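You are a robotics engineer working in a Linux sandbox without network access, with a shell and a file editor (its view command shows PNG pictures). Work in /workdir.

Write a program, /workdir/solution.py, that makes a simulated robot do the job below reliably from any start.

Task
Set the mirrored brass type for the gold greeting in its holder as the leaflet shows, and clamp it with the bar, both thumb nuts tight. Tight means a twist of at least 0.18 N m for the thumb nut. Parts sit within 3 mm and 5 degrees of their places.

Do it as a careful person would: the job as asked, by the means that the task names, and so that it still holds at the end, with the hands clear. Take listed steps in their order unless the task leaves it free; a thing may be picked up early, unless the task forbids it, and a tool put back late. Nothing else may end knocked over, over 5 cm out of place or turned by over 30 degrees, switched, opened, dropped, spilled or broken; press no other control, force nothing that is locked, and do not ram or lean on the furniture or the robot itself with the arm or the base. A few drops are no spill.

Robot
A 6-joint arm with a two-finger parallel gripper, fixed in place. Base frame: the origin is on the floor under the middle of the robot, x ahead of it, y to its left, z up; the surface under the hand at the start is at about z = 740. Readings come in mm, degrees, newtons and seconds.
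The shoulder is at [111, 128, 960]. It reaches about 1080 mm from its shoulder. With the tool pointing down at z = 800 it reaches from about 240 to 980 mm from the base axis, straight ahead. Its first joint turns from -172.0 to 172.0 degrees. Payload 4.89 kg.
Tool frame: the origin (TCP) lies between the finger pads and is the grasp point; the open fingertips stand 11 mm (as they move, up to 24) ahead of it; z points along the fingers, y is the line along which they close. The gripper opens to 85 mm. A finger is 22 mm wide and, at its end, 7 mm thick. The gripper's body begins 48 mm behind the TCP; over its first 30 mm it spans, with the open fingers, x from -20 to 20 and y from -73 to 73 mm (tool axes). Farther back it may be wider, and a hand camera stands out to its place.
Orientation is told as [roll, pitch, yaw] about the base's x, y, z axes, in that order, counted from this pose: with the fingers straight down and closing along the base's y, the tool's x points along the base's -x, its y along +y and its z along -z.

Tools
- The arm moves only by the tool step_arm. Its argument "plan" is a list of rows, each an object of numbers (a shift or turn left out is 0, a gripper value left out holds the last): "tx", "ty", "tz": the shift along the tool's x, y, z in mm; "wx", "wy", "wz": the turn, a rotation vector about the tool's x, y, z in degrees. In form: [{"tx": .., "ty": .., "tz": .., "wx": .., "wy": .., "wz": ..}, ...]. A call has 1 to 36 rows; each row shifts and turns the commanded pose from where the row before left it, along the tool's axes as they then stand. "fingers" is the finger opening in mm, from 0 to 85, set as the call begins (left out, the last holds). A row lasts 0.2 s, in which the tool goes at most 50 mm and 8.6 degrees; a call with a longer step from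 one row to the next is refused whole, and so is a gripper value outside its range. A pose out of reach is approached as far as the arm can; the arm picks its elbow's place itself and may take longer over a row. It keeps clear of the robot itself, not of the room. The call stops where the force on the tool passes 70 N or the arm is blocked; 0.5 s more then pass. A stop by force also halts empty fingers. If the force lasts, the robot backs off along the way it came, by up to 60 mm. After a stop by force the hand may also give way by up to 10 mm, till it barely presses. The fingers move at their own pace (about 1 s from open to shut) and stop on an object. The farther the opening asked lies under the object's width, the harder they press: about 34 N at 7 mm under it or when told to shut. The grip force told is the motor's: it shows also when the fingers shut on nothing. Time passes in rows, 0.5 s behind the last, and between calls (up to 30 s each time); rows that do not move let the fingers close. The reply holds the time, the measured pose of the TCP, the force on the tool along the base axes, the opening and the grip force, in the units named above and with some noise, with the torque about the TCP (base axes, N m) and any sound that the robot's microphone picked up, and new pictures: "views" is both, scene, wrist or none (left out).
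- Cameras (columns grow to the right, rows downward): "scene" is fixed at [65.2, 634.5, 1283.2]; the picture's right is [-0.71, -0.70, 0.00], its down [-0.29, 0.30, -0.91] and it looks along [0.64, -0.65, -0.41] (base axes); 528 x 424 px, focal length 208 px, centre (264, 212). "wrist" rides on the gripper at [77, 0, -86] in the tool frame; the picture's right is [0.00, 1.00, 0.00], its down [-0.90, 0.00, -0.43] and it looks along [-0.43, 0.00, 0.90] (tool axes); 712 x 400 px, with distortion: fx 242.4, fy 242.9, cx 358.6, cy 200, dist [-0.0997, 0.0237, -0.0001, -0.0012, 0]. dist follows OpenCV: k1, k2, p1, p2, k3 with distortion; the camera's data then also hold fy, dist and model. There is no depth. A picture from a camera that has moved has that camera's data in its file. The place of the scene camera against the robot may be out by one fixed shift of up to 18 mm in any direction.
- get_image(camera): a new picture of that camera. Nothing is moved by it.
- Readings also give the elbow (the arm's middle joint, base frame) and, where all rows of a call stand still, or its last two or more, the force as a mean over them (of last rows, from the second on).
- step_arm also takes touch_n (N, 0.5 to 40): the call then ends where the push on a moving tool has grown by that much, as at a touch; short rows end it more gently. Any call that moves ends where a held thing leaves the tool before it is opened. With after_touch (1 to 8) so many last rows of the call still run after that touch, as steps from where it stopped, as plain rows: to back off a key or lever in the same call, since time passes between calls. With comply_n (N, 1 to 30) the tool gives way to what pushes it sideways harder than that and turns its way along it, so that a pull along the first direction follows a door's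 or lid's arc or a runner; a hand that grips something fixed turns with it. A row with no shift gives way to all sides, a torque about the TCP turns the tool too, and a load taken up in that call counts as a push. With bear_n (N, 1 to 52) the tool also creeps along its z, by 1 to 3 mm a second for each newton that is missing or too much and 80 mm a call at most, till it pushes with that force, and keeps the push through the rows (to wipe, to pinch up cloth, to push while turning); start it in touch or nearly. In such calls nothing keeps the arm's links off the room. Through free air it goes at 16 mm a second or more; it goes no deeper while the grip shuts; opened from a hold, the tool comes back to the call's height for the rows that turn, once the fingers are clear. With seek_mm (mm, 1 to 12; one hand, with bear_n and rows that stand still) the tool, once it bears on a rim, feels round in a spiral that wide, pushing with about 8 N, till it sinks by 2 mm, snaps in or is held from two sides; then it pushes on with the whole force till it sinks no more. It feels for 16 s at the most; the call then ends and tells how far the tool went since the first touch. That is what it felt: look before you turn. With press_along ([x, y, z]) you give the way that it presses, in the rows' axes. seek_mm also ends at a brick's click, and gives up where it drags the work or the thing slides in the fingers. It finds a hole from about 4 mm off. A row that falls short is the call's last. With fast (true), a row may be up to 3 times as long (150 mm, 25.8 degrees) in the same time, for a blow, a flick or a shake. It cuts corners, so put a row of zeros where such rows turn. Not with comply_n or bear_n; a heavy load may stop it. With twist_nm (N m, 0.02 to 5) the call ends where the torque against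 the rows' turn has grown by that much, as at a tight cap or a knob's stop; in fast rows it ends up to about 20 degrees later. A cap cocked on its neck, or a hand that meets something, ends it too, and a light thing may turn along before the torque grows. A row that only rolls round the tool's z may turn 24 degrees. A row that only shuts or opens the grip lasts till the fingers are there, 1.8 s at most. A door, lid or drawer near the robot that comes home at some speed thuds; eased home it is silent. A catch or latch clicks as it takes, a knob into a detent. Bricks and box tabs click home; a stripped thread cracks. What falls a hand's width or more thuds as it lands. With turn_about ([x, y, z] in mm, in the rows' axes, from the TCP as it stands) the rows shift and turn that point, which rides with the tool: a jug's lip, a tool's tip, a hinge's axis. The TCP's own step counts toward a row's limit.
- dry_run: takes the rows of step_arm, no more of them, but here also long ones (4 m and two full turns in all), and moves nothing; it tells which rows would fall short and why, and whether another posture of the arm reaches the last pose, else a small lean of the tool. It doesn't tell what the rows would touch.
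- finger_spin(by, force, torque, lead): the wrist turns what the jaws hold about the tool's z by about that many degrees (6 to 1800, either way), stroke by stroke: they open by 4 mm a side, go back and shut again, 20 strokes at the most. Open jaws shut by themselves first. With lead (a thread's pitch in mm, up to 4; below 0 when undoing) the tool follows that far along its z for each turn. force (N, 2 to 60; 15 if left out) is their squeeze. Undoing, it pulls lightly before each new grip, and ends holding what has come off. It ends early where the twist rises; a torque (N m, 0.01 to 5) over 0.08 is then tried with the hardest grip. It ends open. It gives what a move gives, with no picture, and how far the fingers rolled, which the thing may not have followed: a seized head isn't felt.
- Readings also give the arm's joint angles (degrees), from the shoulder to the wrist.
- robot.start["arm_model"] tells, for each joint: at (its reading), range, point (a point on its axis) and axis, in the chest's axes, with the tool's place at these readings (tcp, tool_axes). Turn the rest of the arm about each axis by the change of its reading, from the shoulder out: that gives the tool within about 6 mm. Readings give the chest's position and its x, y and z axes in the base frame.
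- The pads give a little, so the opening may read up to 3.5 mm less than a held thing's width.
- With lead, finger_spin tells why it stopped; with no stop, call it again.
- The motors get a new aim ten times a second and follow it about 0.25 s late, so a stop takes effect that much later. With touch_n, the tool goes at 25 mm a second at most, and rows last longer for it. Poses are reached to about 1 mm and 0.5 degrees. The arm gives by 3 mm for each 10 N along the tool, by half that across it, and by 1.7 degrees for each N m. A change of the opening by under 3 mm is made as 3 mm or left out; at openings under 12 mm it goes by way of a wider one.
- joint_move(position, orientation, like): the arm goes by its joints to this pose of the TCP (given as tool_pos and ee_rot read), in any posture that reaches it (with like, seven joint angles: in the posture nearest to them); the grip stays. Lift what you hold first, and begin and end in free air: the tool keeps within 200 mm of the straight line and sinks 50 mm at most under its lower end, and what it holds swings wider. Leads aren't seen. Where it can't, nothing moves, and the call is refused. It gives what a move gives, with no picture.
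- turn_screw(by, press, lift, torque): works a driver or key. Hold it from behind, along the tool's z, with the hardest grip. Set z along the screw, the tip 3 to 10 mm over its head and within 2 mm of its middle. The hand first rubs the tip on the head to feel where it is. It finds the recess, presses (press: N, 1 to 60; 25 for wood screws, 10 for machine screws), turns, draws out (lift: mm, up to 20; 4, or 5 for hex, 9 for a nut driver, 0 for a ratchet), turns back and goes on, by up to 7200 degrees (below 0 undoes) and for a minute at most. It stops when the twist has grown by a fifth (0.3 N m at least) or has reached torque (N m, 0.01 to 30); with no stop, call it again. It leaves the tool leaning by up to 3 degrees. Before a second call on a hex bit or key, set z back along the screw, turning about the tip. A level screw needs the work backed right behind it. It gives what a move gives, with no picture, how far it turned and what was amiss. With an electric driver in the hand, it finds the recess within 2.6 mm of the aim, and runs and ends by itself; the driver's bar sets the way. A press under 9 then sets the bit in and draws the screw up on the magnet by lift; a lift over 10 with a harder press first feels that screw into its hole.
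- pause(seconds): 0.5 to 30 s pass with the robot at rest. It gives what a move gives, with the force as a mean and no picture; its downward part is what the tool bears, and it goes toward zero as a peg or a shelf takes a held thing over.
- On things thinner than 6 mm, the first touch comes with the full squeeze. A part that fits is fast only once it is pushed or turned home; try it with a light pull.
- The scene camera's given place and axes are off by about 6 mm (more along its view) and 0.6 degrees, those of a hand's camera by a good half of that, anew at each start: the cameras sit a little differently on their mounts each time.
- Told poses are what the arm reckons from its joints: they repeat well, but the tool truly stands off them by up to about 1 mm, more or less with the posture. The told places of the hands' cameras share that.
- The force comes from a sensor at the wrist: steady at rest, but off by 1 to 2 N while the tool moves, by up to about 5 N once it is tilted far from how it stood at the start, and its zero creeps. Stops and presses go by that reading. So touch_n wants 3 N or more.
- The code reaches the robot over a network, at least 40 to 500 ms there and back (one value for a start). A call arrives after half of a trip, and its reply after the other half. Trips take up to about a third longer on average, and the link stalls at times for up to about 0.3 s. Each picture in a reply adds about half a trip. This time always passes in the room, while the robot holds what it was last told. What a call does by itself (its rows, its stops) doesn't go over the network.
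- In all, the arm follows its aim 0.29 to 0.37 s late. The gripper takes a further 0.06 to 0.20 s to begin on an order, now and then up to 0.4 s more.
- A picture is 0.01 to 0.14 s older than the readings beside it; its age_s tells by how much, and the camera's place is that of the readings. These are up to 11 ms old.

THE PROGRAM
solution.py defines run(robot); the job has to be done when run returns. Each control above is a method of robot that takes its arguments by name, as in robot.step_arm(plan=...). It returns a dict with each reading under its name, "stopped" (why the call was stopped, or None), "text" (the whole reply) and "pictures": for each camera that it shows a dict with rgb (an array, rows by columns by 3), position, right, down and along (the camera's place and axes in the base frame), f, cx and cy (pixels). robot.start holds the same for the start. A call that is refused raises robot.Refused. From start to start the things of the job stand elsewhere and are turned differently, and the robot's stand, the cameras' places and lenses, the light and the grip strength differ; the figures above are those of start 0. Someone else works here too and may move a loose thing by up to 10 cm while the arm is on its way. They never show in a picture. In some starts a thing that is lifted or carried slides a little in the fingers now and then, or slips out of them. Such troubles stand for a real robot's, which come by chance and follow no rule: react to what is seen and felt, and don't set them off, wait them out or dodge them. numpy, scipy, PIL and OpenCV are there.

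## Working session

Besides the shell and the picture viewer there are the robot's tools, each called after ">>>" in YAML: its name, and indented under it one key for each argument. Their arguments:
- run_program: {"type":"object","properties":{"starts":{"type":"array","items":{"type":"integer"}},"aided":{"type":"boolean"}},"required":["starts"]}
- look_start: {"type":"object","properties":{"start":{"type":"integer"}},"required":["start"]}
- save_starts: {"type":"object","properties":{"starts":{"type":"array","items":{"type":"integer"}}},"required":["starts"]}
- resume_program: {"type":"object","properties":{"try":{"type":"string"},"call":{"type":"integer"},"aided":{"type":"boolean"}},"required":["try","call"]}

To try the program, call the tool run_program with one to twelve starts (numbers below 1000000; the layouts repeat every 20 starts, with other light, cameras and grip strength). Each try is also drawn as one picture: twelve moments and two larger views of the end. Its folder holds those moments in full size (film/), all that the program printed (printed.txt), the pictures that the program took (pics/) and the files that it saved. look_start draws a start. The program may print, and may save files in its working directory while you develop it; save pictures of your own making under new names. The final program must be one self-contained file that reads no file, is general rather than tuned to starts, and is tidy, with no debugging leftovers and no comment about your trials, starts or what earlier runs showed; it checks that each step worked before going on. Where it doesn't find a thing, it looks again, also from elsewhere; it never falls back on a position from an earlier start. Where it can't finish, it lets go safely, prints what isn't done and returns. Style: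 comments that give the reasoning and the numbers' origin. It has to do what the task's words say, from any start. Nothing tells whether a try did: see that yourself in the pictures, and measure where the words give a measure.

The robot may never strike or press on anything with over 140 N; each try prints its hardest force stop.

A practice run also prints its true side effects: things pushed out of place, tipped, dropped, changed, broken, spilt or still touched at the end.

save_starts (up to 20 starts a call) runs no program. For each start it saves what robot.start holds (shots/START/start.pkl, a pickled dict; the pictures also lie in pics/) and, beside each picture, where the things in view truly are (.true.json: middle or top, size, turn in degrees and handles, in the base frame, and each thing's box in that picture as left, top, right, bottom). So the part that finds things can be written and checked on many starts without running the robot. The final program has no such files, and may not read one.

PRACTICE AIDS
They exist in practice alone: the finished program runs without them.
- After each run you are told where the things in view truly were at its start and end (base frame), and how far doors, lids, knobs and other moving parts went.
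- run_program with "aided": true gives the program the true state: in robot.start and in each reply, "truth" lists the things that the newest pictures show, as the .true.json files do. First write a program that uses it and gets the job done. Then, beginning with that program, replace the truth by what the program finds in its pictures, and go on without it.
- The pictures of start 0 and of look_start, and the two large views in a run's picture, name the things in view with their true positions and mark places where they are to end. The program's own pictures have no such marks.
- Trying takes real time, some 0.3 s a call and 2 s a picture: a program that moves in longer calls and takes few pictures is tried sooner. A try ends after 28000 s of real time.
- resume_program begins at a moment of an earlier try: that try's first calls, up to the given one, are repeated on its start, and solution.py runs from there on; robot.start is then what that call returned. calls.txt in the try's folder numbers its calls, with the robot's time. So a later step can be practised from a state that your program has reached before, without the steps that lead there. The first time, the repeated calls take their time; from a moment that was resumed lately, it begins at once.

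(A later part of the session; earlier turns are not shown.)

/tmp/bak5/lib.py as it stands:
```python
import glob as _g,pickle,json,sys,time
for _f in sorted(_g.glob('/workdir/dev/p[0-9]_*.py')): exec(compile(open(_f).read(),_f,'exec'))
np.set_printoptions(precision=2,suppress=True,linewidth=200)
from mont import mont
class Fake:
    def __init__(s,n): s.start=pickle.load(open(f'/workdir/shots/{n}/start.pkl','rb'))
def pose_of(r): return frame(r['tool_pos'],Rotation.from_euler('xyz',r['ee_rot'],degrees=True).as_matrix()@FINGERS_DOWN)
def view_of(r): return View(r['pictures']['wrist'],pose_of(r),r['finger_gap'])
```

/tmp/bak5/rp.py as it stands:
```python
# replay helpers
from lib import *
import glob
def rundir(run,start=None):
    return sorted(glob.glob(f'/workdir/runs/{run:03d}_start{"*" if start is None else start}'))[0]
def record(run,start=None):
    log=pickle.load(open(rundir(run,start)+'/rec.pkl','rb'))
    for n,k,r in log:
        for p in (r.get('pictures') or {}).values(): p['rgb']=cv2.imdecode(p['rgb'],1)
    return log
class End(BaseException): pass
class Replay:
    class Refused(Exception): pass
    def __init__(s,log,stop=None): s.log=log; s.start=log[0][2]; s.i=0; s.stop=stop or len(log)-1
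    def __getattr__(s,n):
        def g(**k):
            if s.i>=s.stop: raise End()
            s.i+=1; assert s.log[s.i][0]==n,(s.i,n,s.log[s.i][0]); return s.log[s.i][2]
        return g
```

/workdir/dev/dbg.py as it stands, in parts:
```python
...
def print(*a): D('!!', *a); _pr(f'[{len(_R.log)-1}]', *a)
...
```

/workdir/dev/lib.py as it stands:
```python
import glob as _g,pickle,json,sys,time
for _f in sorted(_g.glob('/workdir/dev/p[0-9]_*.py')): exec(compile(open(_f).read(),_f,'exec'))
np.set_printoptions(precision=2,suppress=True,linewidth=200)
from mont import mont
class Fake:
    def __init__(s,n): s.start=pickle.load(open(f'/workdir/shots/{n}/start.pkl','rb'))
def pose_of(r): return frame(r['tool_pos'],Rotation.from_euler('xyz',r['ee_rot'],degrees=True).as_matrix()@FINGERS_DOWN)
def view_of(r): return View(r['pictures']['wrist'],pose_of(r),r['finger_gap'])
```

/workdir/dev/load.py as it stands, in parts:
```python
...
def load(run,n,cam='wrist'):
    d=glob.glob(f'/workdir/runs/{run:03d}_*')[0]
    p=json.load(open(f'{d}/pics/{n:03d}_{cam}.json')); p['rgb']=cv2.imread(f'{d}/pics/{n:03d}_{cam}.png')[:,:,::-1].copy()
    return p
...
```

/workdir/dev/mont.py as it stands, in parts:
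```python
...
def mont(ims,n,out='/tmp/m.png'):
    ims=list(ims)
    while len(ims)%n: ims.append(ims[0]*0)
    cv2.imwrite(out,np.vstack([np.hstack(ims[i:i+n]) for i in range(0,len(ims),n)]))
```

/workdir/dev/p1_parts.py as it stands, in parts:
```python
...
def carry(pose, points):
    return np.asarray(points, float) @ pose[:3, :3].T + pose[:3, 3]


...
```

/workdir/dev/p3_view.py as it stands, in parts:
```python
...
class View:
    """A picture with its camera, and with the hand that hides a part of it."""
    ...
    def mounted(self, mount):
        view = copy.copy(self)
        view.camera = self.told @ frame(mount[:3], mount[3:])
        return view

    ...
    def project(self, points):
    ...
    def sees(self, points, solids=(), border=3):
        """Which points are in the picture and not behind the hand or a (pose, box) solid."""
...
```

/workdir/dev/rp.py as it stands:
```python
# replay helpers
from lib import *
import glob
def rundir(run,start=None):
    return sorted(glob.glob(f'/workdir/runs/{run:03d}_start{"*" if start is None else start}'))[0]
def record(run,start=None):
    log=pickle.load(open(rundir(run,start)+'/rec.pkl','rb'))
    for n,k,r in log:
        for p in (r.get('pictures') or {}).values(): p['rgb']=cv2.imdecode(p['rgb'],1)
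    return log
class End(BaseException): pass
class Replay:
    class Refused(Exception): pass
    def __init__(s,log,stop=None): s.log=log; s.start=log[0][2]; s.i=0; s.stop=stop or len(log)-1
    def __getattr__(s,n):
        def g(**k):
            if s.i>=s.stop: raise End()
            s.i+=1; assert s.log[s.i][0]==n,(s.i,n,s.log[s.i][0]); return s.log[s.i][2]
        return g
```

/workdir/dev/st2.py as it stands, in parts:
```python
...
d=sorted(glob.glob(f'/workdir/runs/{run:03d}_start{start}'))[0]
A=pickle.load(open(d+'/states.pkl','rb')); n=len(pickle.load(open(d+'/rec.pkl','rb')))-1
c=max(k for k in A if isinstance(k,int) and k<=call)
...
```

>>> run_program:
  starts: [10,11,12,13,14,15]

```text
start 10: the program ran to its end; ended at 1191 s after 331 calls; force stops 0; side effects: none; picture: runs/035_start10/film.png
truly, at the start (base frame, mm): type holder middle [317.0, 619.0, 760.0], turned -45.0 degrees; brass star block middle [106.0, 521.0, 763.0], turned 0.0 degrees; letter w block middle [-14.0, 521.0, 763.0], turned 0.0 degrees; letter i block middle [106.0, 685.0, 763.0], turned 0.0 degrees; letter t block middle [106.0, 603.0, 763.0], turned 0.0 degrees; letter h block middle [46.0, 685.0, 763.0], turned 0.0 degrees; letter l block middle [-14.0, 603.0, 763.0], turned 0.0 degrees; letter o block middle [46.0, 603.0, 763.0], turned 0.0 degrees; letter v block middle [-74.0, 521.0, 763.0], turned 0.0 degrees; letter e block middle [-14.0, 685.0, 763.0], turned 0.0 degrees; brass heart block middle [46.0, 521.0, 763.0], turned 0.0 degrees; clamp bar middle [519.0, 608.0, 764.0], turned 88.0 degrees; thumb nut middle [555.0, 596.0, 755.0], turned 4.0 degrees; thumb nut middle [613.0, 605.0, 755.0], turned 35.0 degrees; clamp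 board middle [549.0, 607.0, 749.0], turned -2.0 degrees
truly, at the end (base frame, mm): type holder middle [317.0, 619.0, 760.0], turned -45.0 degrees; brass star block middle [263.0, 641.0, 768.0], turned 135.0 degrees; letter w block middle [285.0, 619.0, 768.0], turned 135.0 degrees; letter i block middle [303.0, 601.0, 768.0], turned 135.0 degrees; letter t block middle [318.0, 587.0, 768.0], turned 135.0 degrees; letter h block middle [337.0, 568.0, 768.0], turned 135.0 degrees; letter l block middle [293.0, 674.0, 768.0], turned 135.0 degrees; letter o block middle [311.0, 656.0, 768.0], turned 135.0 degrees; letter v block middle [331.0, 637.0, 768.0], turned 135.0 degrees; letter e block middle [349.0, 619.0, 768.0], turned 135.0 degrees; brass heart block middle [367.0, 600.0, 768.0], turned 135.0 degrees; clamp bar middle [317.0, 620.0, 765.0], turned 135.0 degrees; thumb nut middle [242.0, 693.0, 776.0], turned -174.0 degrees; thumb nut middle [391.0, 545.0, 776.0], turned -78.0 degrees; leaflet middle [308.0, 867.0, 873.0], turned -1.0 degrees; clamp board middle [549.0, 607.0, 749.0], turned -2.0 degrees
[181] Setback: the first nut is not where it was
[194] Setback: stopped in row 16: the held thing left the tool; the commanded pose is now the measured one
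[211] Setback: the first nut went down past the start of the thread
[216] Setback: the first nut has to be turned over
[331] The type is set and clamped, both nuts tight.

start 11: the program ran to its end; ended at 1011 s after 275 calls; force stops 0; side effects: none; picture: runs/035_start11/film.png
truly, at the start (base frame, mm): type holder middle [618.0, -278.0, 760.0], turned -3.0 degrees; brass star block middle [516.0, -137.0, 763.0], turned -86.0 degrees; letter w block middle [507.0, -17.0, 763.0], turned -86.0 degrees; letter i block middle [680.0, -125.0, 763.0], turned -86.0 degrees; letter t block middle [598.0, -131.0, 763.0], turned -86.0 degrees; letter h block middle [675.0, -65.0, 763.0], turned -86.0 degrees; letter l block middle [589.0, -11.0, 763.0], turned -86.0 degrees; letter o block middle [594.0, -71.0, 763.0], turned -86.0 degrees; letter v block middle [503.0, 42.0, 763.0], turned -86.0 degrees; letter e block middle [671.0, -5.0, 763.0], turned -86.0 degrees; brass heart block middle [512.0, -77.0, 763.0], turned -86.0 degrees; clamp bar middle [605.0, -519.0, 764.0], turned -8.0 degrees; thumb nut middle [710.0, -633.0, 755.0], turned -15.0 degrees; type board middle [591.0, -41.0, 746.0], turned -86.0 degrees
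truly, at the end (base frame, mm): type holder middle [618.0, -278.0, 760.0], turned -3.0 degrees; brass star block middle [563.0, -298.0, 768.0], turned 177.0 degrees; letter w block middle [594.0, -299.0, 768.0], turned 177.0 degrees; letter i block middle [619.0, -301.0, 768.0], turned 177.0 degrees; letter t block middle [640.0, -302.0, 768.0], turned 177.0 degrees; letter h block middle [667.0, -303.0, 768.0], turned 177.0 degrees; letter l block middle [564.0, -253.0, 768.0], turned 177.0 degrees; letter o block middle [589.0, -254.0, 768.0], turned 177.0 degrees; letter v block middle [617.0, -256.0, 768.0], turned 177.0 degrees; letter e block middle [642.0, -257.0, 768.0], turned 177.0 degrees; brass heart block middle [668.0, -259.0, 768.0], turned 177.0 degrees; clamp bar middle [618.0, -278.0, 765.0], turned -4.0 degrees; thumb nut middle [723.0, -285.0, 776.0], turned 74.0 degrees; thumb nut middle [513.0, -272.0, 776.0], turned -3.0 degrees; leaflet middle [874.0, -334.0, 873.0], turned -90.0 degrees; type board middle [591.0, -41.0, 746.0], turned -86.0 degrees
[275] The type is set and clamped, both nuts tight.

start 12: the program ran to its end; ended at 1015 s after 275 calls; force stops 0; side effects: none; picture: runs/035_start12/film.png
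truly, at the start (base frame, mm): type holder middle [553.0, -430.0, 760.0], turned 163.0 degrees; brass star block middle [515.0, -205.0, 763.0], turned -97.0 degrees; letter w block middle [529.0, -86.0, 763.0], turned -97.0 degrees; letter i block middle [678.0, -224.0, 763.0], turned -97.0 degrees; letter t block middle [597.0, -214.0, 763.0], turned -97.0 degrees; letter h block middle [685.0, -164.0, 763.0], turned -97.0 degrees; letter l block middle [611.0, -95.0, 763.0], turned -97.0 degrees; letter o block middle [604.0, -155.0, 763.0], turned -97.0 degrees; letter v block middle [536.0, -26.0, 763.0], turned -97.0 degrees; letter e block middle [692.0, -104.0, 763.0], turned -97.0 degrees; brass heart block middle [522.0, -145.0, 763.0], turned -97.0 degrees; clamp bar middle [606.0, -617.0, 764.0], turned -3.0 degrees; thumb nut middle [697.0, -661.0, 755.0], turned -47.0 degrees; thumb nut middle [654.0, -563.0, 751.0], turned -169.0 degrees; clamp board middle [605.0, -647.0, 749.0], turned -93.0 degrees
truly, at the end (base frame, mm): type holder middle [553.0, -430.0, 760.0], turned 163.0 degrees; brass star block middle [495.0, -435.0, 768.0], turned 163.0 degrees; letter w block middle [524.0, -444.0, 768.0], turned 163.0 degrees; letter i block middle [549.0, -452.0, 768.0], turned 163.0 degrees; letter t block middle [568.0, -458.0, 768.0], turned 163.0 degrees; letter h block middle [594.0, -466.0, 768.0], turned 163.0 degrees; letter l block middle [507.0, -392.0, 768.0], turned 163.0 degrees; letter o block middle [531.0, -399.0, 768.0], turned 163.0 degrees; letter v block middle [557.0, -408.0, 768.0], turned 163.0 degrees; letter e block middle [581.0, -415.0, 768.0], turned 163.0 degrees; brass heart block middle [607.0, -423.0, 768.0],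 turned 163.0 degrees; clamp bar middle [554.0, -429.0, 765.0], turned -17.0 degrees; thumb nut middle [453.0, -398.0, 776.0], turned -46.0 degrees; thumb nut middle [653.0, -461.0, 776.0], turned 138.0 degrees; clamp board middle [605.0, -647.0, 749.0], turned -93.0 degrees; leaflet middle [868.0, -429.0, 873.0], turned -92.0 degrees
[275] The type is set and clamped, both nuts tight.

start 13: the program ran to its end; ended at 976 s after 257 calls; force stops 0; side effects: none; picture: runs/035_start13/film.png
truly, at the start (base frame, mm): type holder middle [608.0, 310.0, 760.0], turned -40.0 degrees; brass star block middle [455.0, 420.0, 763.0], turned -41.0 degrees; letter w block middle [365.0, 499.0, 763.0], turned -41.0 degrees; letter i block middle [563.0, 544.0, 763.0], turned -41.0 degrees; letter t block middle [509.0, 482.0, 763.0], turned -41.0 degrees; letter h block middle [518.0, 583.0, 763.0], turned -41.0 degrees; letter l block middle [419.0, 561.0, 763.0], turned -41.0 degrees; letter o block middle [464.0, 521.0, 763.0], turned -41.0 degrees; letter v block middle [320.0, 538.0, 763.0], turned -41.0 degrees; letter e block middle [473.0, 623.0, 763.0], turned -41.0 degrees; brass heart block middle [410.0, 460.0, 763.0], turned -41.0 degrees; clamp bar middle [800.0, 196.0, 764.0], turned 45.0 degrees; thumb nut middle [824.0, 295.0, 752.0], turned 146.0 degrees; thumb nut middle [849.0, 337.0, 746.0], turned 145.0 degrees; type board middle [441.0, 541.0, 746.0], turned -41.0 degrees
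truly, at the end (base frame, mm): type holder middle [608.0, 309.0, 760.0], turned -40.0 degrees; brass star block middle [553.0, 327.0, 768.0], turned 140.0 degrees; letter w block middle [576.0, 307.0, 768.0], turned 140.0 degrees; letter i block middle [596.0, 291.0, 768.0], turned 140.0 degrees; letter t block middle [611.0, 278.0, 768.0], turned 140.0 degrees; letter h block middle [632.0, 260.0, 768.0], turned 140.0 degrees; letter l block middle [580.0, 362.0, 768.0], turned 140.0 degrees; letter o block middle [600.0, 346.0, 768.0], turned 140.0 degrees; letter v block middle [621.0, 328.0, 768.0], turned 140.0 degrees; letter e block middle [640.0, 312.0, 768.0], turned 140.0 degrees; brass heart block middle [660.0, 295.0, 768.0], turned 140.0 degrees; clamp bar middle [609.0, 310.0, 765.0], turned -40.0 degrees; thumb nut middle [528.0, 377.0, 776.0], turned -154.0 degrees; thumb nut middle [688.0, 241.0, 776.0], turned -8.0 degrees; clamp board middle [821.0, 175.0, 749.0], turned -45.0 degrees; leaflet middle [821.0, 558.0, 873.0], turned -45.0 degrees
[257] The type is set and clamped, both nuts tight.

start 14: the program ran to its end; ended at 1174 s after 292 calls; force stops 0; side effects: none; picture: runs/035_start14/film.png
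truly, at the start (base frame, mm): type holder middle [557.0, -287.0, 760.0], turned -2.0 degrees; brass star block middle [514.0, -149.0, 763.0], turned -81.0 degrees; letter w block middle [495.0, -30.0, 763.0], turned -81.0 degrees; letter i block middle [676.0, -123.0, 763.0], turned -81.0 degrees; letter t block middle [595.0, -136.0, 763.0], turned -81.0 degrees; letter h block middle [667.0, -64.0, 763.0], turned -81.0 degrees; letter l block middle [576.0, -17.0, 763.0], turned -81.0 degrees; letter o block middle [586.0, -77.0, 763.0], turned -81.0 degrees; letter v block middle [486.0, 29.0, 763.0], turned -81.0 degrees; letter e block middle [657.0, -4.0, 763.0], turned -81.0 degrees; brass heart block middle [505.0, -90.0, 763.0], turned -81.0 degrees; clamp bar middle [625.0, -565.0, 764.0], turned -5.0 degrees; thumb nut middle [551.0, -658.0, 755.0], turned 179.0 degrees; thumb nut middle [706.0, -529.0, 755.0], turned -130.0 degrees; letter k block middle [567.0, 42.0, 763.0], turned -81.0 degrees; letter a block middle [648.0, 55.0, 763.0], turned -81.0 degrees
truly, at the end (base frame, mm): type holder middle [557.0, -287.0, 760.0], turned -2.0 degrees; brass star block middle [611.0, -267.0, 768.0], turned -2.0 degrees; letter w block middle [580.0, -266.0, 768.0], turned -2.0 degrees; letter i block middle [555.0, -265.0, 768.0], turned -2.0 degrees; letter t block middle [534.0, -264.0, 768.0], turned -2.0 degrees; letter h block middle [507.0, -264.0, 768.0], turned -2.0 degrees; letter l block middle [611.0, -312.0, 768.0], turned -2.0 degrees; letter o block middle [586.0, -311.0, 768.0], turned -2.0 degrees; letter v block middle [558.0, -310.0, 768.0], turned -2.0 degrees; letter e block middle [533.0, -309.0, 768.0], turned -2.0 degrees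; brass heart block middle [506.0, -308.0, 768.0], turned -2.0 degrees; clamp bar middle [556.0, -288.0, 765.0], turned -2.0 degrees; thumb nut middle [662.0, -291.0, 776.0], turned -138.0 degrees; thumb nut middle [452.0, -284.0, 776.0], turned 2.0 degrees; type board middle [581.0, -47.0, 746.0], turned -81.0 degrees; leaflet middle [874.0, -400.0, 873.0], turned -91.0 degrees
[292] The type is set and clamped, both nuts tight.

start 15: the program ran to its end; ended at 928 s after 260 calls; force stops 0; side effects: none; picture: runs/035_start15/film.png
truly, at the start (base frame, mm): type holder middle [582.0, -218.0, 760.0], turned -26.0 degrees; brass star block middle [548.0, -30.0, 763.0], turned -78.0 degrees; letter w block middle [523.0, 87.0, 763.0], turned -78.0 degrees; letter i block middle [709.0, 4.0, 763.0], turned -78.0 degrees; letter t block middle [629.0, -13.0, 763.0], turned -78.0 degrees; letter h block middle [696.0, 63.0, 763.0], turned -78.0 degrees; letter l block middle [479.0, 210.0, 756.0], turned 113.0 degrees; letter o block middle [616.0, 46.0, 763.0], turned -78.0 degrees; letter v block middle [511.0, 146.0, 763.0], turned -78.0 degrees; letter e block middle [684.0, 122.0, 763.0], turned -78.0 degrees; brass heart block middle [536.0, 29.0, 763.0], turned -78.0 degrees; clamp bar middle [625.0, -430.0, 764.0], turned -2.0 degrees; thumb nut middle [719.0, -506.0, 755.0], turned -6.0 degrees; thumb nut middle [624.0, -491.0, 755.0], turned 74.0 degrees; letter k block middle [591.0, 163.0, 763.0], turned -78.0 degrees; letter a block middle [671.0, 180.0, 763.0], turned -78.0 degrees
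truly, at the end (base frame, mm): type holder middle [582.0, -218.0, 760.0], turned -26.0 degrees; brass star block middle [524.0, -215.0, 768.0], turned 154.0 degrees; letter w block middle [552.0, -228.0, 768.0], turned 154.0 degrees; letter i block middle [575.0, -239.0, 768.0], turned 154.0 degrees; letter t block middle [593.0, -248.0, 768.0], turned 154.0 degrees; letter h block middle [618.0, -260.0, 768.0], turned 154.0 degrees; letter l block middle [542.0, -174.0, 768.0], turned 154.0 degrees; letter o block middle [565.0, -185.0, 768.0], turned 154.0 degrees; letter v block middle [590.0, -197.0, 768.0], turned 154.0 degrees; letter e block middle [612.0, -208.0, 768.0], turned 154.0 degrees; brass heart block middle [636.0, -220.0, 768.0], turned 154.0 degrees; clamp bar middle [583.0, -218.0, 765.0], turned -26.0 degrees; thumb nut middle [677.0, -264.0, 776.0], turned -89.0 degrees; thumb nut middle [488.0, -172.0, 776.0], turned 112.0 degrees; leaflet middle [870.0, -210.0, 873.0], turned -90.0 degrees; clamp board middle [624.0, -460.0, 749.0], turned -92.0 degrees
[260] The type is set and clamped, both nuts tight.
```

View /workdir/runs/035_start10/film.png

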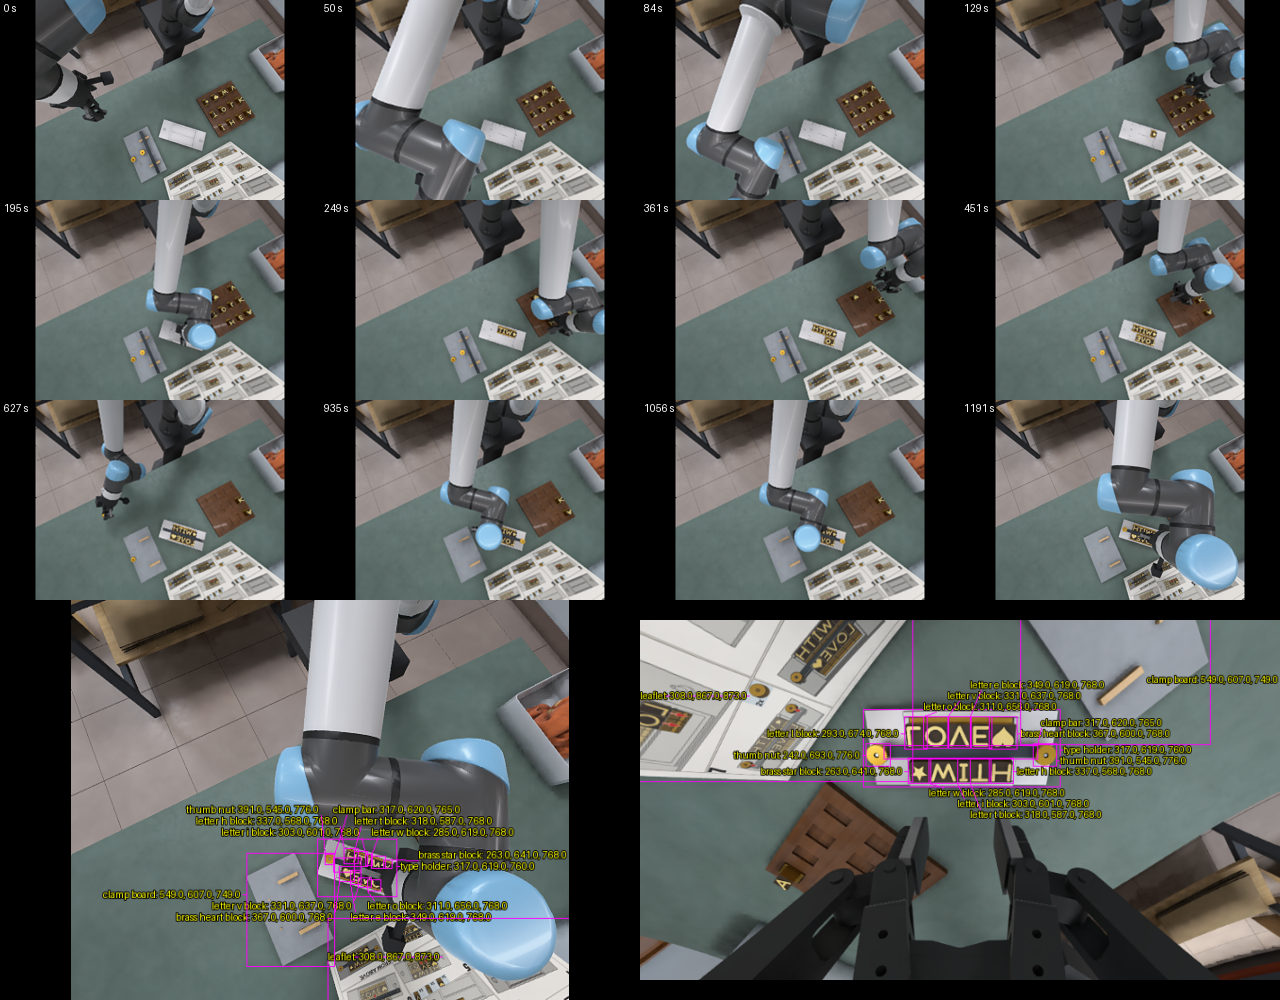

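```bash
cd /workdir && ls runs/035_start10 runs/035_start10/film; ls start0/pics; ls | head -30
```

```text
runs/035_start10:
calls.txt
film
film.png
log.txt
pics
printed.txt
rec.pkl
solution.py
states.pkl

runs/035_start10/film:
00_0s.png
01_50s.png
02_84s.png
03_129s.png
04_195s.png
05_249s.png
06_361s.png
07_451s.png
08_627s.png
09_935s.png
10_1056s.png
11_1191s.png
000_scene.json
000_scene.png
000_wrist.json
000_wrist.png
__pycache__
dev
pics
runs
shots
solution.py
start0
```

```bash
cd /workdir/dev && python3 - <<'EOF'
from rp import *
import pickle
ims=[]
for start in (14,12):
    log=record(35,start); A=pickle.load(open(rundir(35,start)+'/states.pkl','rb'))
    k0=min(k for k in A if isinstance(k,int)); S=A[k0]; H=S['poses']['holder']
    c=0
    for i,(n,k,r) in enumerate(log[:k0+12]):
        p=(r.get('pictures') or {}).get('wrist')
        if not p: continue
        v=View(p).mounted(S['mount']); d=np.linalg.norm(v.eye-H[:3,3])
        x,y=np.meshgrid(np.arange(-140,140,0.4),np.arange(62,-62,-0.4))
        P=carry(H,np.stack([x,y,0*x+14],-1))
        if v.sees(P[::30,::30].reshape(-1,3)).mean()>0.9 and d<430:
            im=cv2.remap(p['rgb'][:,:,::-1].copy(),*np.float32(np.moveaxis(v.project(P),-1,0)),cv2.INTER_CUBIC)
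            cv2.putText(im,f'{start} {i} {d:.0f}',(5,20),0,0.6,(0,0,255),2); ims.append((d,start,im))
ims=[m[2] for s in (14,12) for m in sorted([m for m in ims if m[1]==s],key=lambda m:m[0])[:3]]
mont(ims,2)
EOF
ls /workdir/runs/00[2-8]*/ | head -80
```

```text
/workdir/runs/002_start1/:
pics

/workdir/runs/003_start7/:
calls.txt
film
film.png
pics
printed.txt
solution.py

/workdir/runs/004_start7/:
calls.txt
film
film.png
pics
printed.txt
solution.py

/workdir/runs/005_start7/:
calls.txt
film
film.png
pics
printed.txt
solution.py

/workdir/runs/006_start6/:
calls.txt
film
film.png
pics
printed.txt
solution.py

/workdir/runs/007_start7/:
calls.txt
film
film.png
pics
printed.txt
solution.py

/workdir/runs/008_start7/:
calls.txt
film
film.png
log.pkl
pics
printed.txt
solution.py
```

View /tmp/m.png

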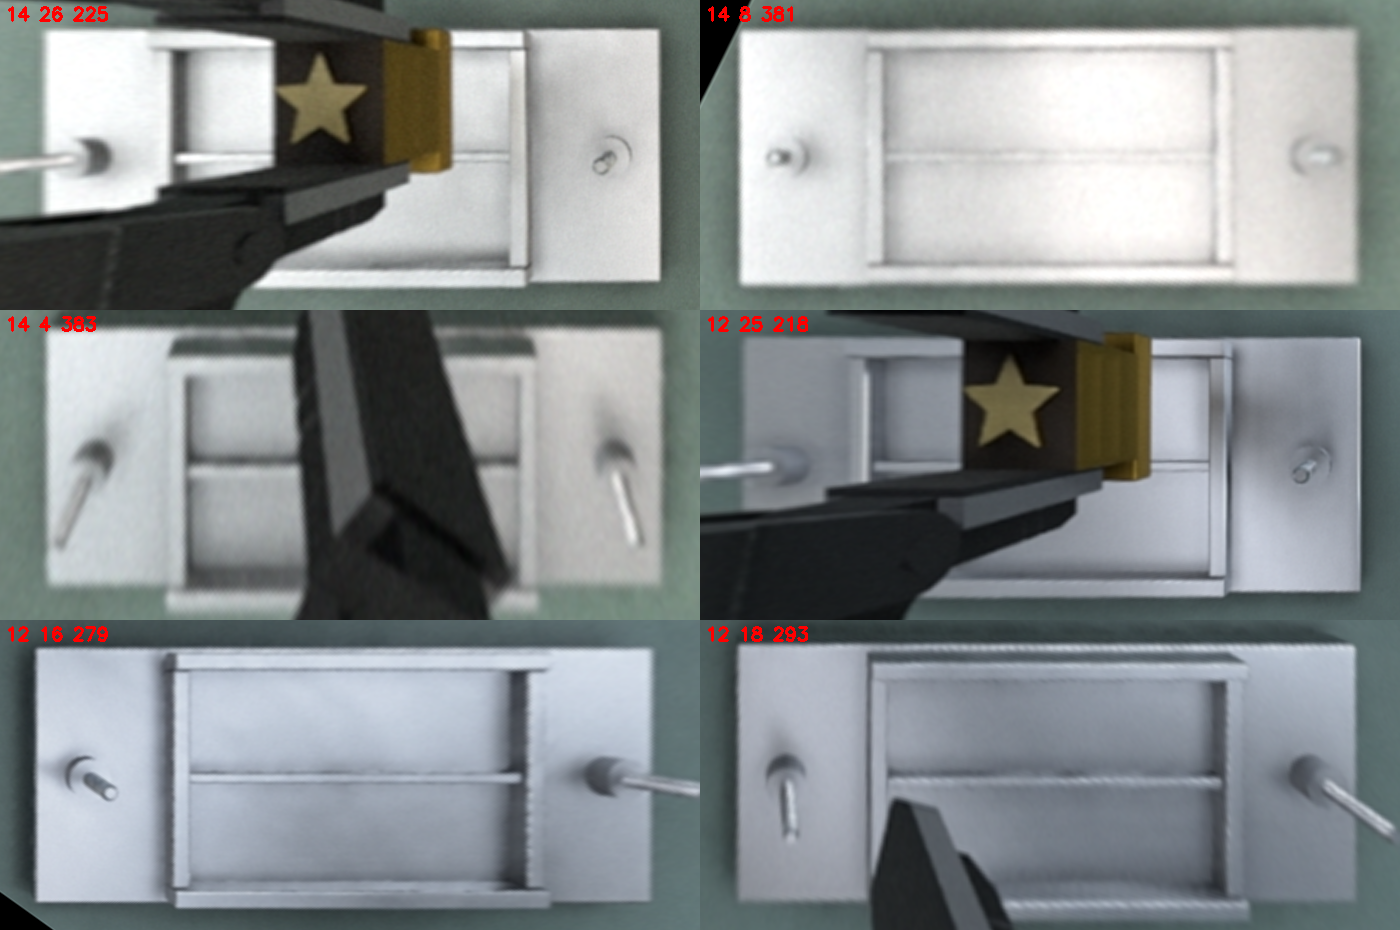

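```bash
cd /workdir && ls shots | tr '\n' ' '; python3 - <<'EOF'
import json,glob
for s in range(20):
    T={}
    for f in glob.glob(f'/workdir/shots/{s}/**/*.true.json',recursive=True):
        d=json.load(open(f)); d=d.get('things',d) if isinstance(d,dict) else d
        for t in d: T[t['name']]=t
    h=T.get('type holder'); ref=T.get('type board') or T.get('letter t block'); l=T.get('leaflet'); cb=T.get('clamp board')
    w=lambda a:(a+180)%360-180
    print(s,h and h['yaw'],'tray',ref and ref['yaw'],'leaflet',l and l['yaw'],'d',h and ref and w(h['yaw']-ref['yaw']),h and l and w(h['yaw']-l['yaw']), h and h['centre'], l and l['centre'], [k for k in (h or {}) if k not in('name','centre','yaw','size','tilt')])
EOF
```

```text
0 1 10 11 12 13 14 15 16 17 18 19 2 3 4 5 6 7 8 9 0 17.0 tray -45.0 leaflet None d 62.0 None [686.0, 180.0, 760.0] None ['foot_top_z', 'box']
1 35.0 tray -55.0 leaflet None d 90.0 None [666.0, 190.0, 760.0] None ['foot_top_z', 'box']
2 75.0 tray -45.0 leaflet None d 120.0 None [682.0, 309.0, 760.0] None ['foot_top_z', 'box']
3 -149.0 tray -39.0 leaflet None d -110.0 None [663.0, 270.0, 760.0] None ['foot_top_z', 'box']
4 94.0 tray -48.0 leaflet None d 142.0 None [626.0, 293.0, 760.0] None ['foot_top_z', 'box']
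5 67.0 tray -45.0 leaflet None d 112.0 None [712.0, 275.0, 760.0] None ['foot_top_z', 'box']
6 86.0 tray -98.0 leaflet None d -176.0 None [683.0, -271.0, 760.0] None ['foot_top_z', 'box']
7 23.0 tray -92.0 leaflet None d 115.0 None [613.0, -282.0, 760.0] None ['foot_top_z', 'box']
8 -65.0 tray 0.0 leaflet None d -65.0 None [415.0, 552.0, 760.0] None ['foot_top_z', 'box']
9 -122.0 tray -47.0 leaflet None d -75.0 None [677.0, 328.0, 760.0] None ['foot_top_z', 'box']
10 -45.0 tray 0.0 leaflet None d -45.0 None [317.0, 619.0, 760.0] None ['foot_top_z', 'box']
11 -3.0 tray -86.0 leaflet None d 83.0 None [618.0, -278.0, 760.0] None ['foot_top_z', 'box']
12 163.0 tray -97.0 leaflet None d -100.0 None [553.0, -430.0, 760.0] None ['foot_top_z', 'box']
13 -40.0 tray -41.0 leaflet None d 1.0 None [608.0, 310.0, 760.0] None ['foot_top_z', 'box']
14 -2.0 tray -81.0 leaflet None d 79.0 None [557.0, -287.0, 760.0] None ['foot_top_z', 'box']
15 -26.0 tray -78.0 leaflet None d 52.0 None [582.0, -218.0, 760.0] None ['foot_top_z', 'box']
16 40.0 tray -53.0 leaflet None d 93.0 None [737.0, 303.0, 760.0] None ['foot_top_z', 'box']
17 -25.0 tray -45.0 leaflet None d 20.0 None [682.0, 314.0, 760.0] None ['foot_top_z', 'box']
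18 110.0 tray -98.0 leaflet None d -152.0 None [594.0, -308.0, 760.0] None ['foot_top_z', 'box']
19 -91.0 tray -35.0 leaflet None d -56.0 None [714.0, 191.0, 760.0] None ['foot_top_z', 'box']
```

>>> run_program:
  starts: [16,17,18,19,1,3,4,5]

```text
start 16: the program ran to its end; ended at 1117 s after 282 calls; force stops 0; side effects: none; picture: runs/036_start16/film.png
truly, at the start (base frame, mm): type holder middle [737.0, 303.0, 760.0], turned 40.0 degrees; brass star block middle [559.0, 360.0, 763.0], turned -53.0 degrees; letter w block middle [486.0, 456.0, 763.0], turned -53.0 degrees; letter i block middle [690.0, 460.0, 763.0], turned -53.0 degrees; letter t block middle [624.0, 410.0, 763.0], turned -53.0 degrees; letter h block middle [653.0, 507.0, 763.0], turned -53.0 degrees; letter l block middle [552.0, 505.0, 763.0], turned -53.0 degrees; letter o block middle [588.0, 458.0, 763.0], turned -53.0 degrees; letter v block middle [450.0, 504.0, 763.0], turned -53.0 degrees; letter e block middle [617.0, 555.0, 763.0], turned -53.0 degrees; brass heart block middle [523.0, 408.0, 763.0], turned -53.0 degrees; clamp bar middle [944.0, 140.0, 764.0], turned 43.0 degrees; thumb nut middle [892.0, 39.0, 755.0], turned -46.0 degrees; orange t-shirt middle [214.0, 735.0, 776.0], its own corners (two of the hem, then the upper outer ends) [[273.0, 682.0, 745.0], [216.0, 727.0, 745.0], [249.0, 839.0, 745.0], [198.0, 641.0, 745.0]], the middle of its top edge [171.0, 810.0, 749.0], 20% lying open; garment tub middle [223.0, 739.0, 782.0], turned 45.0 degrees; letter k block middle [515.0, 553.0, 763.0], turned -53.0 degrees
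truly, at the end (base frame, mm): type holder middle [737.0, 303.0, 760.0], turned 40.0 degrees; brass star block middle [763.0, 355.0, 768.0], turned 40.0 degrees; letter w block middle [740.0, 335.0, 768.0], turned 40.0 degrees; letter i block middle [720.0, 318.0, 768.0], turned 40.0 degrees; letter t block middle [704.0, 305.0, 768.0], turned 40.0 degrees; letter h block middle [683.0, 288.0, 768.0], turned 40.0 degrees; letter l block middle [793.0, 322.0, 768.0], turned 40.0 degrees; letter o block middle [774.0, 306.0, 768.0], turned 40.0 degrees; letter v block middle [753.0, 288.0, 768.0], turned 40.0 degrees; letter e block middle [733.0, 271.0, 768.0], turned 40.0 degrees; brass heart block middle [713.0, 255.0, 768.0], turned 40.0 degrees; clamp bar middle [737.0, 303.0, 765.0], turned 40.0 degrees; thumb nut middle [656.0, 236.0, 776.0], turned -160.0 degrees; thumb nut middle [817.0, 371.0, 776.0], turned 107.0 degrees; leaflet middle [951.0, 487.0, 873.0], turned -45.0 degrees; type board middle [570.0, 482.0, 746.0], turned -53.0 degrees
[220] Setback: the second nut stops 8 mm above its place
[226] Setback: the second nut stops 8 mm above its place
[228] Setback: stopped in row 3: the held thing left the tool; the commanded pose is now the measured one
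[282] The type is set and clamped, both nuts tight.

start 17: the program ran to its end; ended at 965 s after 271 calls; force stops 0; side effects: none; picture: runs/036_start17/film.png
truly, at the start (base frame, mm): type holder middle [682.0, 314.0, 760.0], turned -25.0 degrees; brass star block middle [470.0, 393.0, 763.0], turned -45.0 degrees; letter w block middle [385.0, 479.0, 763.0], turned -45.0 degrees; letter i block middle [586.0, 509.0, 763.0], turned -45.0 degrees; letter t block middle [528.0, 451.0, 763.0], turned -45.0 degrees; letter h block middle [544.0, 551.0, 763.0], turned -45.0 degrees; letter l block middle [444.0, 536.0, 763.0], turned -45.0 degrees; letter o block middle [486.0, 494.0, 763.0], turned -45.0 degrees; letter v block middle [343.0, 521.0, 763.0], turned -45.0 degrees; letter e block middle [502.0, 594.0, 763.0], turned -45.0 degrees; brass heart block middle [428.0, 436.0, 763.0], turned -45.0 degrees; clamp bar middle [831.0, 173.0, 764.0], turned 45.0 degrees; thumb nut middle [974.0, 213.0, 753.0], turned -74.0 degrees; thumb nut middle [876.0, 90.0, 755.0], turned 54.0 degrees; clamp board middle [852.0, 152.0, 749.0], turned -45.0 degrees
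truly, at the end (base frame, mm): type holder middle [682.0, 314.0, 760.0], turned -25.0 degrees; brass star block middle [624.0, 316.0, 768.0], turned 155.0 degrees; letter w block middle [652.0, 304.0, 768.0], turned 155.0 degrees; letter i block middle [675.0, 293.0, 768.0], turned 155.0 degrees; letter t block middle [694.0, 285.0, 768.0], turned 155.0 degrees; letter h block middle [719.0, 273.0, 768.0], turned 155.0 degrees; letter l block middle [641.0, 358.0, 768.0], turned 155.0 degrees; letter o block middle [664.0, 347.0, 768.0], turned 155.0 degrees; letter v block middle [689.0, 336.0, 768.0], turned 155.0 degrees; letter e block middle [712.0, 325.0, 768.0], turned 155.0 degrees; brass heart block middle [736.0, 314.0, 768.0], turned 155.0 degrees; clamp bar middle [682.0, 315.0, 765.0], turned -25.0 degrees; thumb nut middle [778.0, 271.0, 776.0], turned 157.0 degrees; thumb nut middle [587.0, 358.0, 776.0], turned 97.0 degrees; leaflet middle [814.0, 547.0, 873.0], turned -48.0 degrees; clamp board middle [852.0, 152.0, 749.0], turned -45.0 degrees
[271] The type is set and clamped, both nuts tight.

start 18: the program ran to its end; ended at 972 s after 274 calls; force stops 0; side effects: none; picture: runs/036_start18/film.png
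truly, at the start (base frame, mm): type holder middle [594.0, -308.0, 760.0], turned 110.0 degrees; brass star block middle [499.0, -92.0, 763.0], turned -98.0 degrees; letter w block middle [516.0, 27.0, 763.0], turned -98.0 degrees; letter i block middle [661.0, -115.0, 763.0], turned -98.0 degrees; letter t block middle [580.0, -104.0, 763.0], turned -98.0 degrees; letter h block middle [670.0, -56.0, 763.0], turned -98.0 degrees; letter l block middle [597.0, 15.0, 763.0], turned -98.0 degrees; letter o block middle [589.0, -44.0, 763.0], turned -98.0 degrees; letter v block middle [525.0, 86.0, 763.0], turned -98.0 degrees; letter e block middle [678.0, 4.0, 763.0], turned -98.0 degrees; brass heart block middle [508.0, -32.0, 763.0], turned -98.0 degrees; clamp bar middle [611.0, -515.0, 764.0], turned 1.0 degrees; thumb nut middle [576.0, -618.0, 755.0], turned 119.0 degrees; thumb nut middle [671.0, -604.0, 755.0], turned 12.0 degrees; clamp board middle [611.0, -545.0, 749.0], turned -89.0 degrees
truly, at the end (base frame, mm): type holder middle [594.0, -308.0, 760.0], turned 110.0 degrees; brass star block middle [555.0, -266.0, 768.0], turned 110.0 degrees; letter w block middle [565.0, -295.0, 768.0], turned 110.0 degrees; letter i block middle [574.0, -319.0, 768.0], turned 110.0 degrees; letter t block middle [582.0, -338.0, 768.0], turned 110.0 degrees; letter h block middle [591.0, -363.0, 768.0], turned 110.0 degrees; letter l block middle [596.0, -249.0, 768.0], turned 110.0 degrees; letter o block middle [605.0, -272.0, 768.0], turned 110.0 degrees; letter v block middle [615.0, -298.0, 768.0], turned 110.0 degrees; letter e block middle [623.0, -322.0, 768.0], turned 110.0 degrees; brass heart block middle [632.0, -347.0, 768.0], turned 110.0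 degrees; clamp bar middle [595.0, -308.0, 765.0], turned -70.0 degrees; thumb nut middle [558.0, -210.0, 776.0], turned 127.0 degrees; thumb nut middle [631.0, -407.0, 776.0], turned -74.0 degrees; leaflet middle [862.0, -308.0, 873.0], turned -87.0 degrees; clamp board middle [611.0, -545.0, 749.0], turned -89.0 degrees
[25] Setback: stopped in row 6: the held thing left the tool; the commanded pose is now the measured one
[274] The type is set and clamped, both nuts tight.

start 19: the program ran to its end; ended at 1056 s after 284 calls; force stops 0; side effects: none; picture: runs/036_start19/film.png
truly, at the start (base frame, mm): type holder middle [714.0, 191.0, 760.0], turned -91.0 degrees; brass star block middle [560.0, 324.0, 763.0], turned -35.0 degrees; letter w block middle [462.0, 394.0, 763.0], turned -35.0 degrees; letter i block middle [655.0, 458.0, 763.0], turned -35.0 degrees; letter t block middle [608.0, 391.0, 763.0], turned -35.0 degrees; letter h block middle [606.0, 492.0, 763.0], turned -35.0 degrees; letter l block middle [510.0, 460.0, 763.0], turned -35.0 degrees; letter o block middle [444.0, 567.0, 756.0], turned 147.0 degrees; letter v block middle [414.0, 428.0, 763.0], turned -35.0 degrees; letter e block middle [558.0, 527.0, 763.0], turned -35.0 degrees; brass heart block middle [511.0, 359.0, 763.0], turned -35.0 degrees; clamp bar middle [906.0, 104.0, 764.0], turned 49.0 degrees; thumb nut middle [942.0, 62.0, 755.0], turned 41.0 degrees; thumb nut middle [948.0, 215.0, 755.0], turned 83.0 degrees; letter k block middle [461.0, 495.0, 763.0], turned -35.0 degrees; letter a block middle [509.0, 562.0, 763.0], turned -35.0 degrees
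truly, at the end (base frame, mm): type holder middle [714.0, 191.0, 760.0], turned -91.0 degrees; brass star block middle [692.0, 244.0, 768.0], turned 89.0 degrees; letter w block middle [692.0, 214.0, 768.0], turned 89.0 degrees; letter i block middle [691.0, 188.0, 768.0], turned 89.0 degrees; letter t block middle [691.0, 168.0, 768.0], turned 89.0 degrees; letter h block middle [691.0, 141.0, 768.0], turned 89.0 degrees; letter l block middle [737.0, 246.0, 768.0], turned 89.0 degrees; letter o block middle [737.0, 221.0, 768.0], turned -91.0 degrees; letter v block middle [736.0, 193.0, 768.0], turned 89.0 degrees; letter e block middle [736.0, 168.0, 768.0], turned 89.0 degrees; brass heart block middle [735.0, 141.0, 768.0], turned 89.0 degrees; clamp bar middle [715.0, 191.0, 765.0], turned 89.0 degrees; thumb nut middle [715.0, 296.0, 776.0], turned 65.0 degrees; thumb nut middle [712.0, 86.0, 776.0], turned -31.0 degrees; clamp board middle [929.0, 84.0, 749.0], turned -41.0 degrees; leaflet middle [941.0, 427.0, 873.0], turned -44.0 degrees
[111] Setback: the O is not in the fingers
[284] Not done: bar not in place

start 1: the program ran to its end; ended at 1156 s after 305 calls; force stops 0; side effects: none; picture: runs/036_start1/film.png
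truly, at the start (base frame, mm): type holder middle [666.0, 190.0, 760.0], turned 35.0 degrees; brass star block middle [505.0, 256.0, 763.0], turned -55.0 degrees; letter w block middle [436.0, 355.0, 763.0], turned -55.0 degrees; letter i block middle [639.0, 351.0, 763.0], turned -55.0 degrees; letter t block middle [572.0, 304.0, 763.0], turned -55.0 degrees; letter h block middle [605.0, 400.0, 763.0], turned -55.0 degrees; letter l block middle [503.0, 402.0, 763.0], turned -55.0 degrees; letter o block middle [538.0, 353.0, 763.0], turned -55.0 degrees; letter v block middle [402.0, 404.0, 763.0], turned -55.0 degrees; letter e block middle [570.0, 449.0, 763.0], turned -55.0 degrees; brass heart block middle [471.0, 306.0, 763.0], turned -55.0 degrees; clamp bar middle [862.0, 61.0, 764.0], turned 43.0 degrees; thumb nut middle [926.0, 197.0, 746.0], turned 139.0 degrees
truly, at the end (base frame, mm): type holder middle [666.0, 190.0, 760.0], turned 35.0 degrees; brass star block middle [697.0, 239.0, 768.0], turned 35.0 degrees; letter w block middle [672.0, 221.0, 768.0], turned 35.0 degrees; letter i block middle [651.0, 207.0, 768.0], turned 35.0 degrees; letter t block middle [634.0, 195.0, 768.0], turned 35.0 degrees; letter h block middle [611.0, 179.0, 768.0], turned 35.0 degrees; letter l block middle [724.0, 203.0, 768.0], turned 35.0 degrees; letter o block middle [704.0, 189.0, 768.0], turned 35.0 degrees; letter v block middle [681.0, 173.0, 768.0], turned 35.0 degrees; letter e block middle [660.0, 159.0, 768.0], turned 35.0 degrees; brass heart block middle [638.0, 143.0, 768.0], turned 35.0 degrees; clamp bar middle [666.0, 189.0, 765.0], turned 35.0 degrees; thumb nut middle [752.0, 250.0, 776.0], turned 85.0 degrees; thumb nut middle [580.0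, 130.0, 776.0], turned -8.0 degrees; type board middle [521.0, 377.0, 746.0], turned -55.0 degrees; leaflet middle [905.0, 396.0, 873.0], turned -45.0 degrees
[73] Setback: stopped in row 9: the held thing left the tool; the commanded pose is now the measured one
[217] Setback: the first nut is not in the fingers
[305] The type is set and clamped, both nuts tight.

start 3: the program ran to its end; ended at 884 s after 285 calls; force stops 0; side effects: none; picture: runs/036_start3/film.png
truly, at the start (base frame, mm): type holder middle [663.0, 270.0, 760.0], turned -149.0 degrees; brass star block middle [528.0, 351.0, 763.0], turned -39.0 degrees; letter w block middle [435.0, 427.0, 763.0], turned -39.0 degrees; letter i block middle [632.0, 479.0, 763.0], turned -39.0 degrees; letter t block middle [580.0, 415.0, 763.0], turned -39.0 degrees; letter h block middle [586.0, 517.0, 763.0], turned -39.0 degrees; letter l block middle [487.0, 491.0, 763.0], turned -39.0 degrees; letter o block middle [534.0, 453.0, 763.0], turned -39.0 degrees; letter v block middle [389.0, 465.0, 763.0], turned -39.0 degrees; letter e block middle [539.0, 554.0, 763.0], turned -39.0 degrees; brass heart block middle [482.0, 389.0, 763.0], turned -39.0 degrees; clamp bar middle [881.0, 133.0, 764.0], turned 46.0 degrees; thumb nut middle [1008.0, 132.0, 755.0], turned -34.0 degrees; thumb nut middle [971.0, 77.0, 755.0], turned 146.0 degrees
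truly, at the end (base frame, mm): type holder middle [663.0, 270.0, 760.0], turned -149.0 degrees; brass star block middle [697.0, 317.0, 768.0], turned 31.0 degrees; letter w block middle [671.0, 301.0, 768.0], turned 31.0 degrees; letter i block middle [649.0, 288.0, 768.0], turned 31.0 degrees; letter t block middle [631.0, 278.0, 768.0], turned 31.0 degrees; letter h block middle [607.0, 263.0, 768.0], turned 31.0 degrees; letter l block middle [722.0, 280.0, 768.0], turned 31.0 degrees; letter o block middle [700.0, 267.0, 768.0], turned 31.0 degrees; letter v block middle [676.0, 252.0, 768.0], turned 31.0 degrees; letter e block middle [655.0, 239.0, 768.0], turned 31.0 degrees; brass heart block middle [517.0, 351.0, 768.0], turned -107.0 degrees; clamp bar middle [881.0, 133.0, 764.0], turned 46.0 degrees; type board middle [510.0, 472.0, 746.0], turned -39.0 degrees; letter k block middle [441.0, 529.0, 763.0], turned -39.0 degrees; letter a block middle [493.0, 592.0, 763.0], turned -39.0 degrees; leaflet middle [905.0, 466.0, 873.0], turned -45.0 degrees
[24] Setback: stopped in row 4: the held thing left the tool; the commanded pose is now the measured one
[88] Setback: stopped in row 29: the held thing left the tool; the commanded pose is now the measured one
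[203] Setback: stopped in row 12: the held thing left the tool; the commanded pose is now the measured one
[212] Setback: the heart is not where it was
[221] Setback: the heart is not where it was
[230] Setback: the heart is not where it was
[239] Setback: the heart is not where it was
[248] Setback: the heart is not where it was
[257] Setback: the heart is not where it was
[266] Setback: the heart is not where it was
[275] Setback: the heart is not where it was
[284] Setback: the heart is not where it was
[284] Cannot go on: the same step failed ten times
[285] Not done: heart not in place, bar not in place, first nut not in place, second nut not in place, first nut not tight, second nut not tight

start 4: the program ran to its end; ended at 1078 s after 276 calls; force stops 0; side effects: none; picture: runs/036_start4/film.png
truly, at the start (base frame, mm): type holder middle [626.0, 293.0, 760.0], turned 94.0 degrees; brass star block middle [451.0, 396.0, 763.0], turned -48.0 degrees; letter w block middle [371.0, 486.0, 763.0], turned -48.0 degrees; letter i block middle [574.0, 505.0, 763.0], turned -48.0 degrees; letter t block middle [513.0, 450.0, 763.0], turned -48.0 degrees; letter h block middle [534.0, 550.0, 763.0], turned -48.0 degrees; letter l block middle [433.0, 540.0, 763.0], turned -48.0 degrees; letter o block middle [473.0, 495.0, 763.0], turned -48.0 degrees; letter v block middle [332.0, 530.0, 763.0], turned -48.0 degrees; letter e block middle [494.0, 595.0, 763.0], turned -48.0 degrees; brass heart block middle [411.0, 441.0, 763.0], turned -48.0 degrees; clamp bar middle [847.0, 168.0, 764.0], turned 47.0 degrees; thumb nut middle [932.0, 191.0, 755.0], turned 40.0 degrees; thumb nut middle [978.0, 165.0, 755.0], turned 139.0 degrees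; clamp board middle [869.0, 147.0, 749.0], turned -43.0 degrees
truly, at the end (base frame, mm): type holder middle [626.0, 293.0, 760.0], turned 94.0 degrees; brass star block middle [600.0, 345.0, 768.0], turned 94.0 degrees; letter w block middle [602.0, 314.0, 768.0], turned 94.0 degrees; letter i block middle [604.0, 289.0, 768.0], turned 94.0 degrees; letter t block middle [605.0, 269.0, 768.0], turned 94.0 degrees; letter h block middle [607.0, 242.0, 768.0], turned 94.0 degrees; letter l block middle [645.0, 350.0, 768.0], turned 94.0 degrees; letter o block middle [647.0, 325.0, 768.0], turned 94.0 degrees; letter v block middle [648.0, 297.0, 768.0], turned 94.0 degrees; letter e block middle [650.0, 272.0, 768.0], turned 94.0 degrees; brass heart block middle [652.0, 245.0, 768.0], turned 94.0 degrees; clamp bar middle [627.0, 293.0, 765.0], turned 94.0 degrees; thumb nut middle [619.0, 398.0, 776.0], turned 86.0 degrees; thumb nut middle [633.0, 188.0, 776.0], turned 15.0 degrees; leaflet middle [870.0, 502.0, 873.0], turned -45.0 degrees; type board middle [453.0, 518.0, 746.0], turned -48.0 degrees
[276] The type is set and clamped, both nuts tight.

start 5: the program ran to its end; ended at 1226 s after 310 calls; force stops 0; side effects: none; picture: runs/036_start5/film.png
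truly, at the start (base frame, mm): type holder middle [712.0, 275.0, 760.0], turned 67.0 degrees; brass star block middle [561.0, 398.0, 763.0], turned -45.0 degrees; letter w block middle [476.0, 483.0, 763.0], turned -45.0 degrees; letter i block middle [740.0, 511.0, 756.0], turned -32.0 degrees; letter t block middle [619.0, 456.0, 763.0], turned -45.0 degrees; letter h block middle [634.0, 556.0, 763.0], turned -45.0 degrees; letter l block middle [534.0, 541.0, 763.0], turned -45.0 degrees; letter o block middle [576.0, 499.0, 763.0], turned -45.0 degrees; letter v block middle [433.0, 525.0, 763.0], turned -45.0 degrees; letter e block middle [592.0, 599.0, 763.0], turned -45.0 degrees; brass heart block middle [518.0, 441.0, 763.0], turned -45.0 degrees; clamp bar middle [902.0, 173.0, 764.0], turned 45.0 degrees; thumb nut middle [1030.0, 183.0, 755.0], turned -151.0 degrees; thumb nut middle [951.0, 66.0, 752.0], turned -165.0 degrees
truly, at the end (base frame, mm): type holder middle [711.0, 275.0, 760.0], turned 67.0 degrees; brass star block middle [711.0, 333.0, 768.0], turned 67.0 degrees; letter w block middle [700.0, 305.0, 768.0], turned 67.0 degrees; letter i block middle [690.0, 281.0, 768.0], turned 67.0 degrees; letter t block middle [682.0, 262.0, 768.0], turned 67.0 degrees; letter h block middle [671.0, 237.0, 768.0], turned 67.0 degrees; letter l block middle [754.0, 317.0, 768.0], turned 67.0 degrees; letter o block middle [744.0, 294.0, 768.0], turned 67.0 degrees; letter v block middle [733.0, 268.0, 768.0], turned 67.0 degrees; letter e block middle [723.0, 245.0, 768.0], turned 67.0 degrees; brass heart block middle [713.0, 221.0, 768.0], turned 67.0 degrees; clamp bar middle [712.0, 274.0, 765.0], turned 67.0 degrees; thumb nut middle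 [671.0, 178.0, 776.0], turned 83.0 degrees; thumb nut middle [752.0, 372.0, 776.0], turned -73.0 degrees; clamp board middle [923.0, 152.0, 749.0], turned -45.0 degrees; leaflet middle [931.0, 516.0, 873.0], turned -44.0 degrees
[39] Setback: stopped in row 4: the held thing left the tool; the commanded pose is now the measured one
[161] Setback: the E stops 4 mm above its place
[310] The type is set and clamped, both nuts tight.
```

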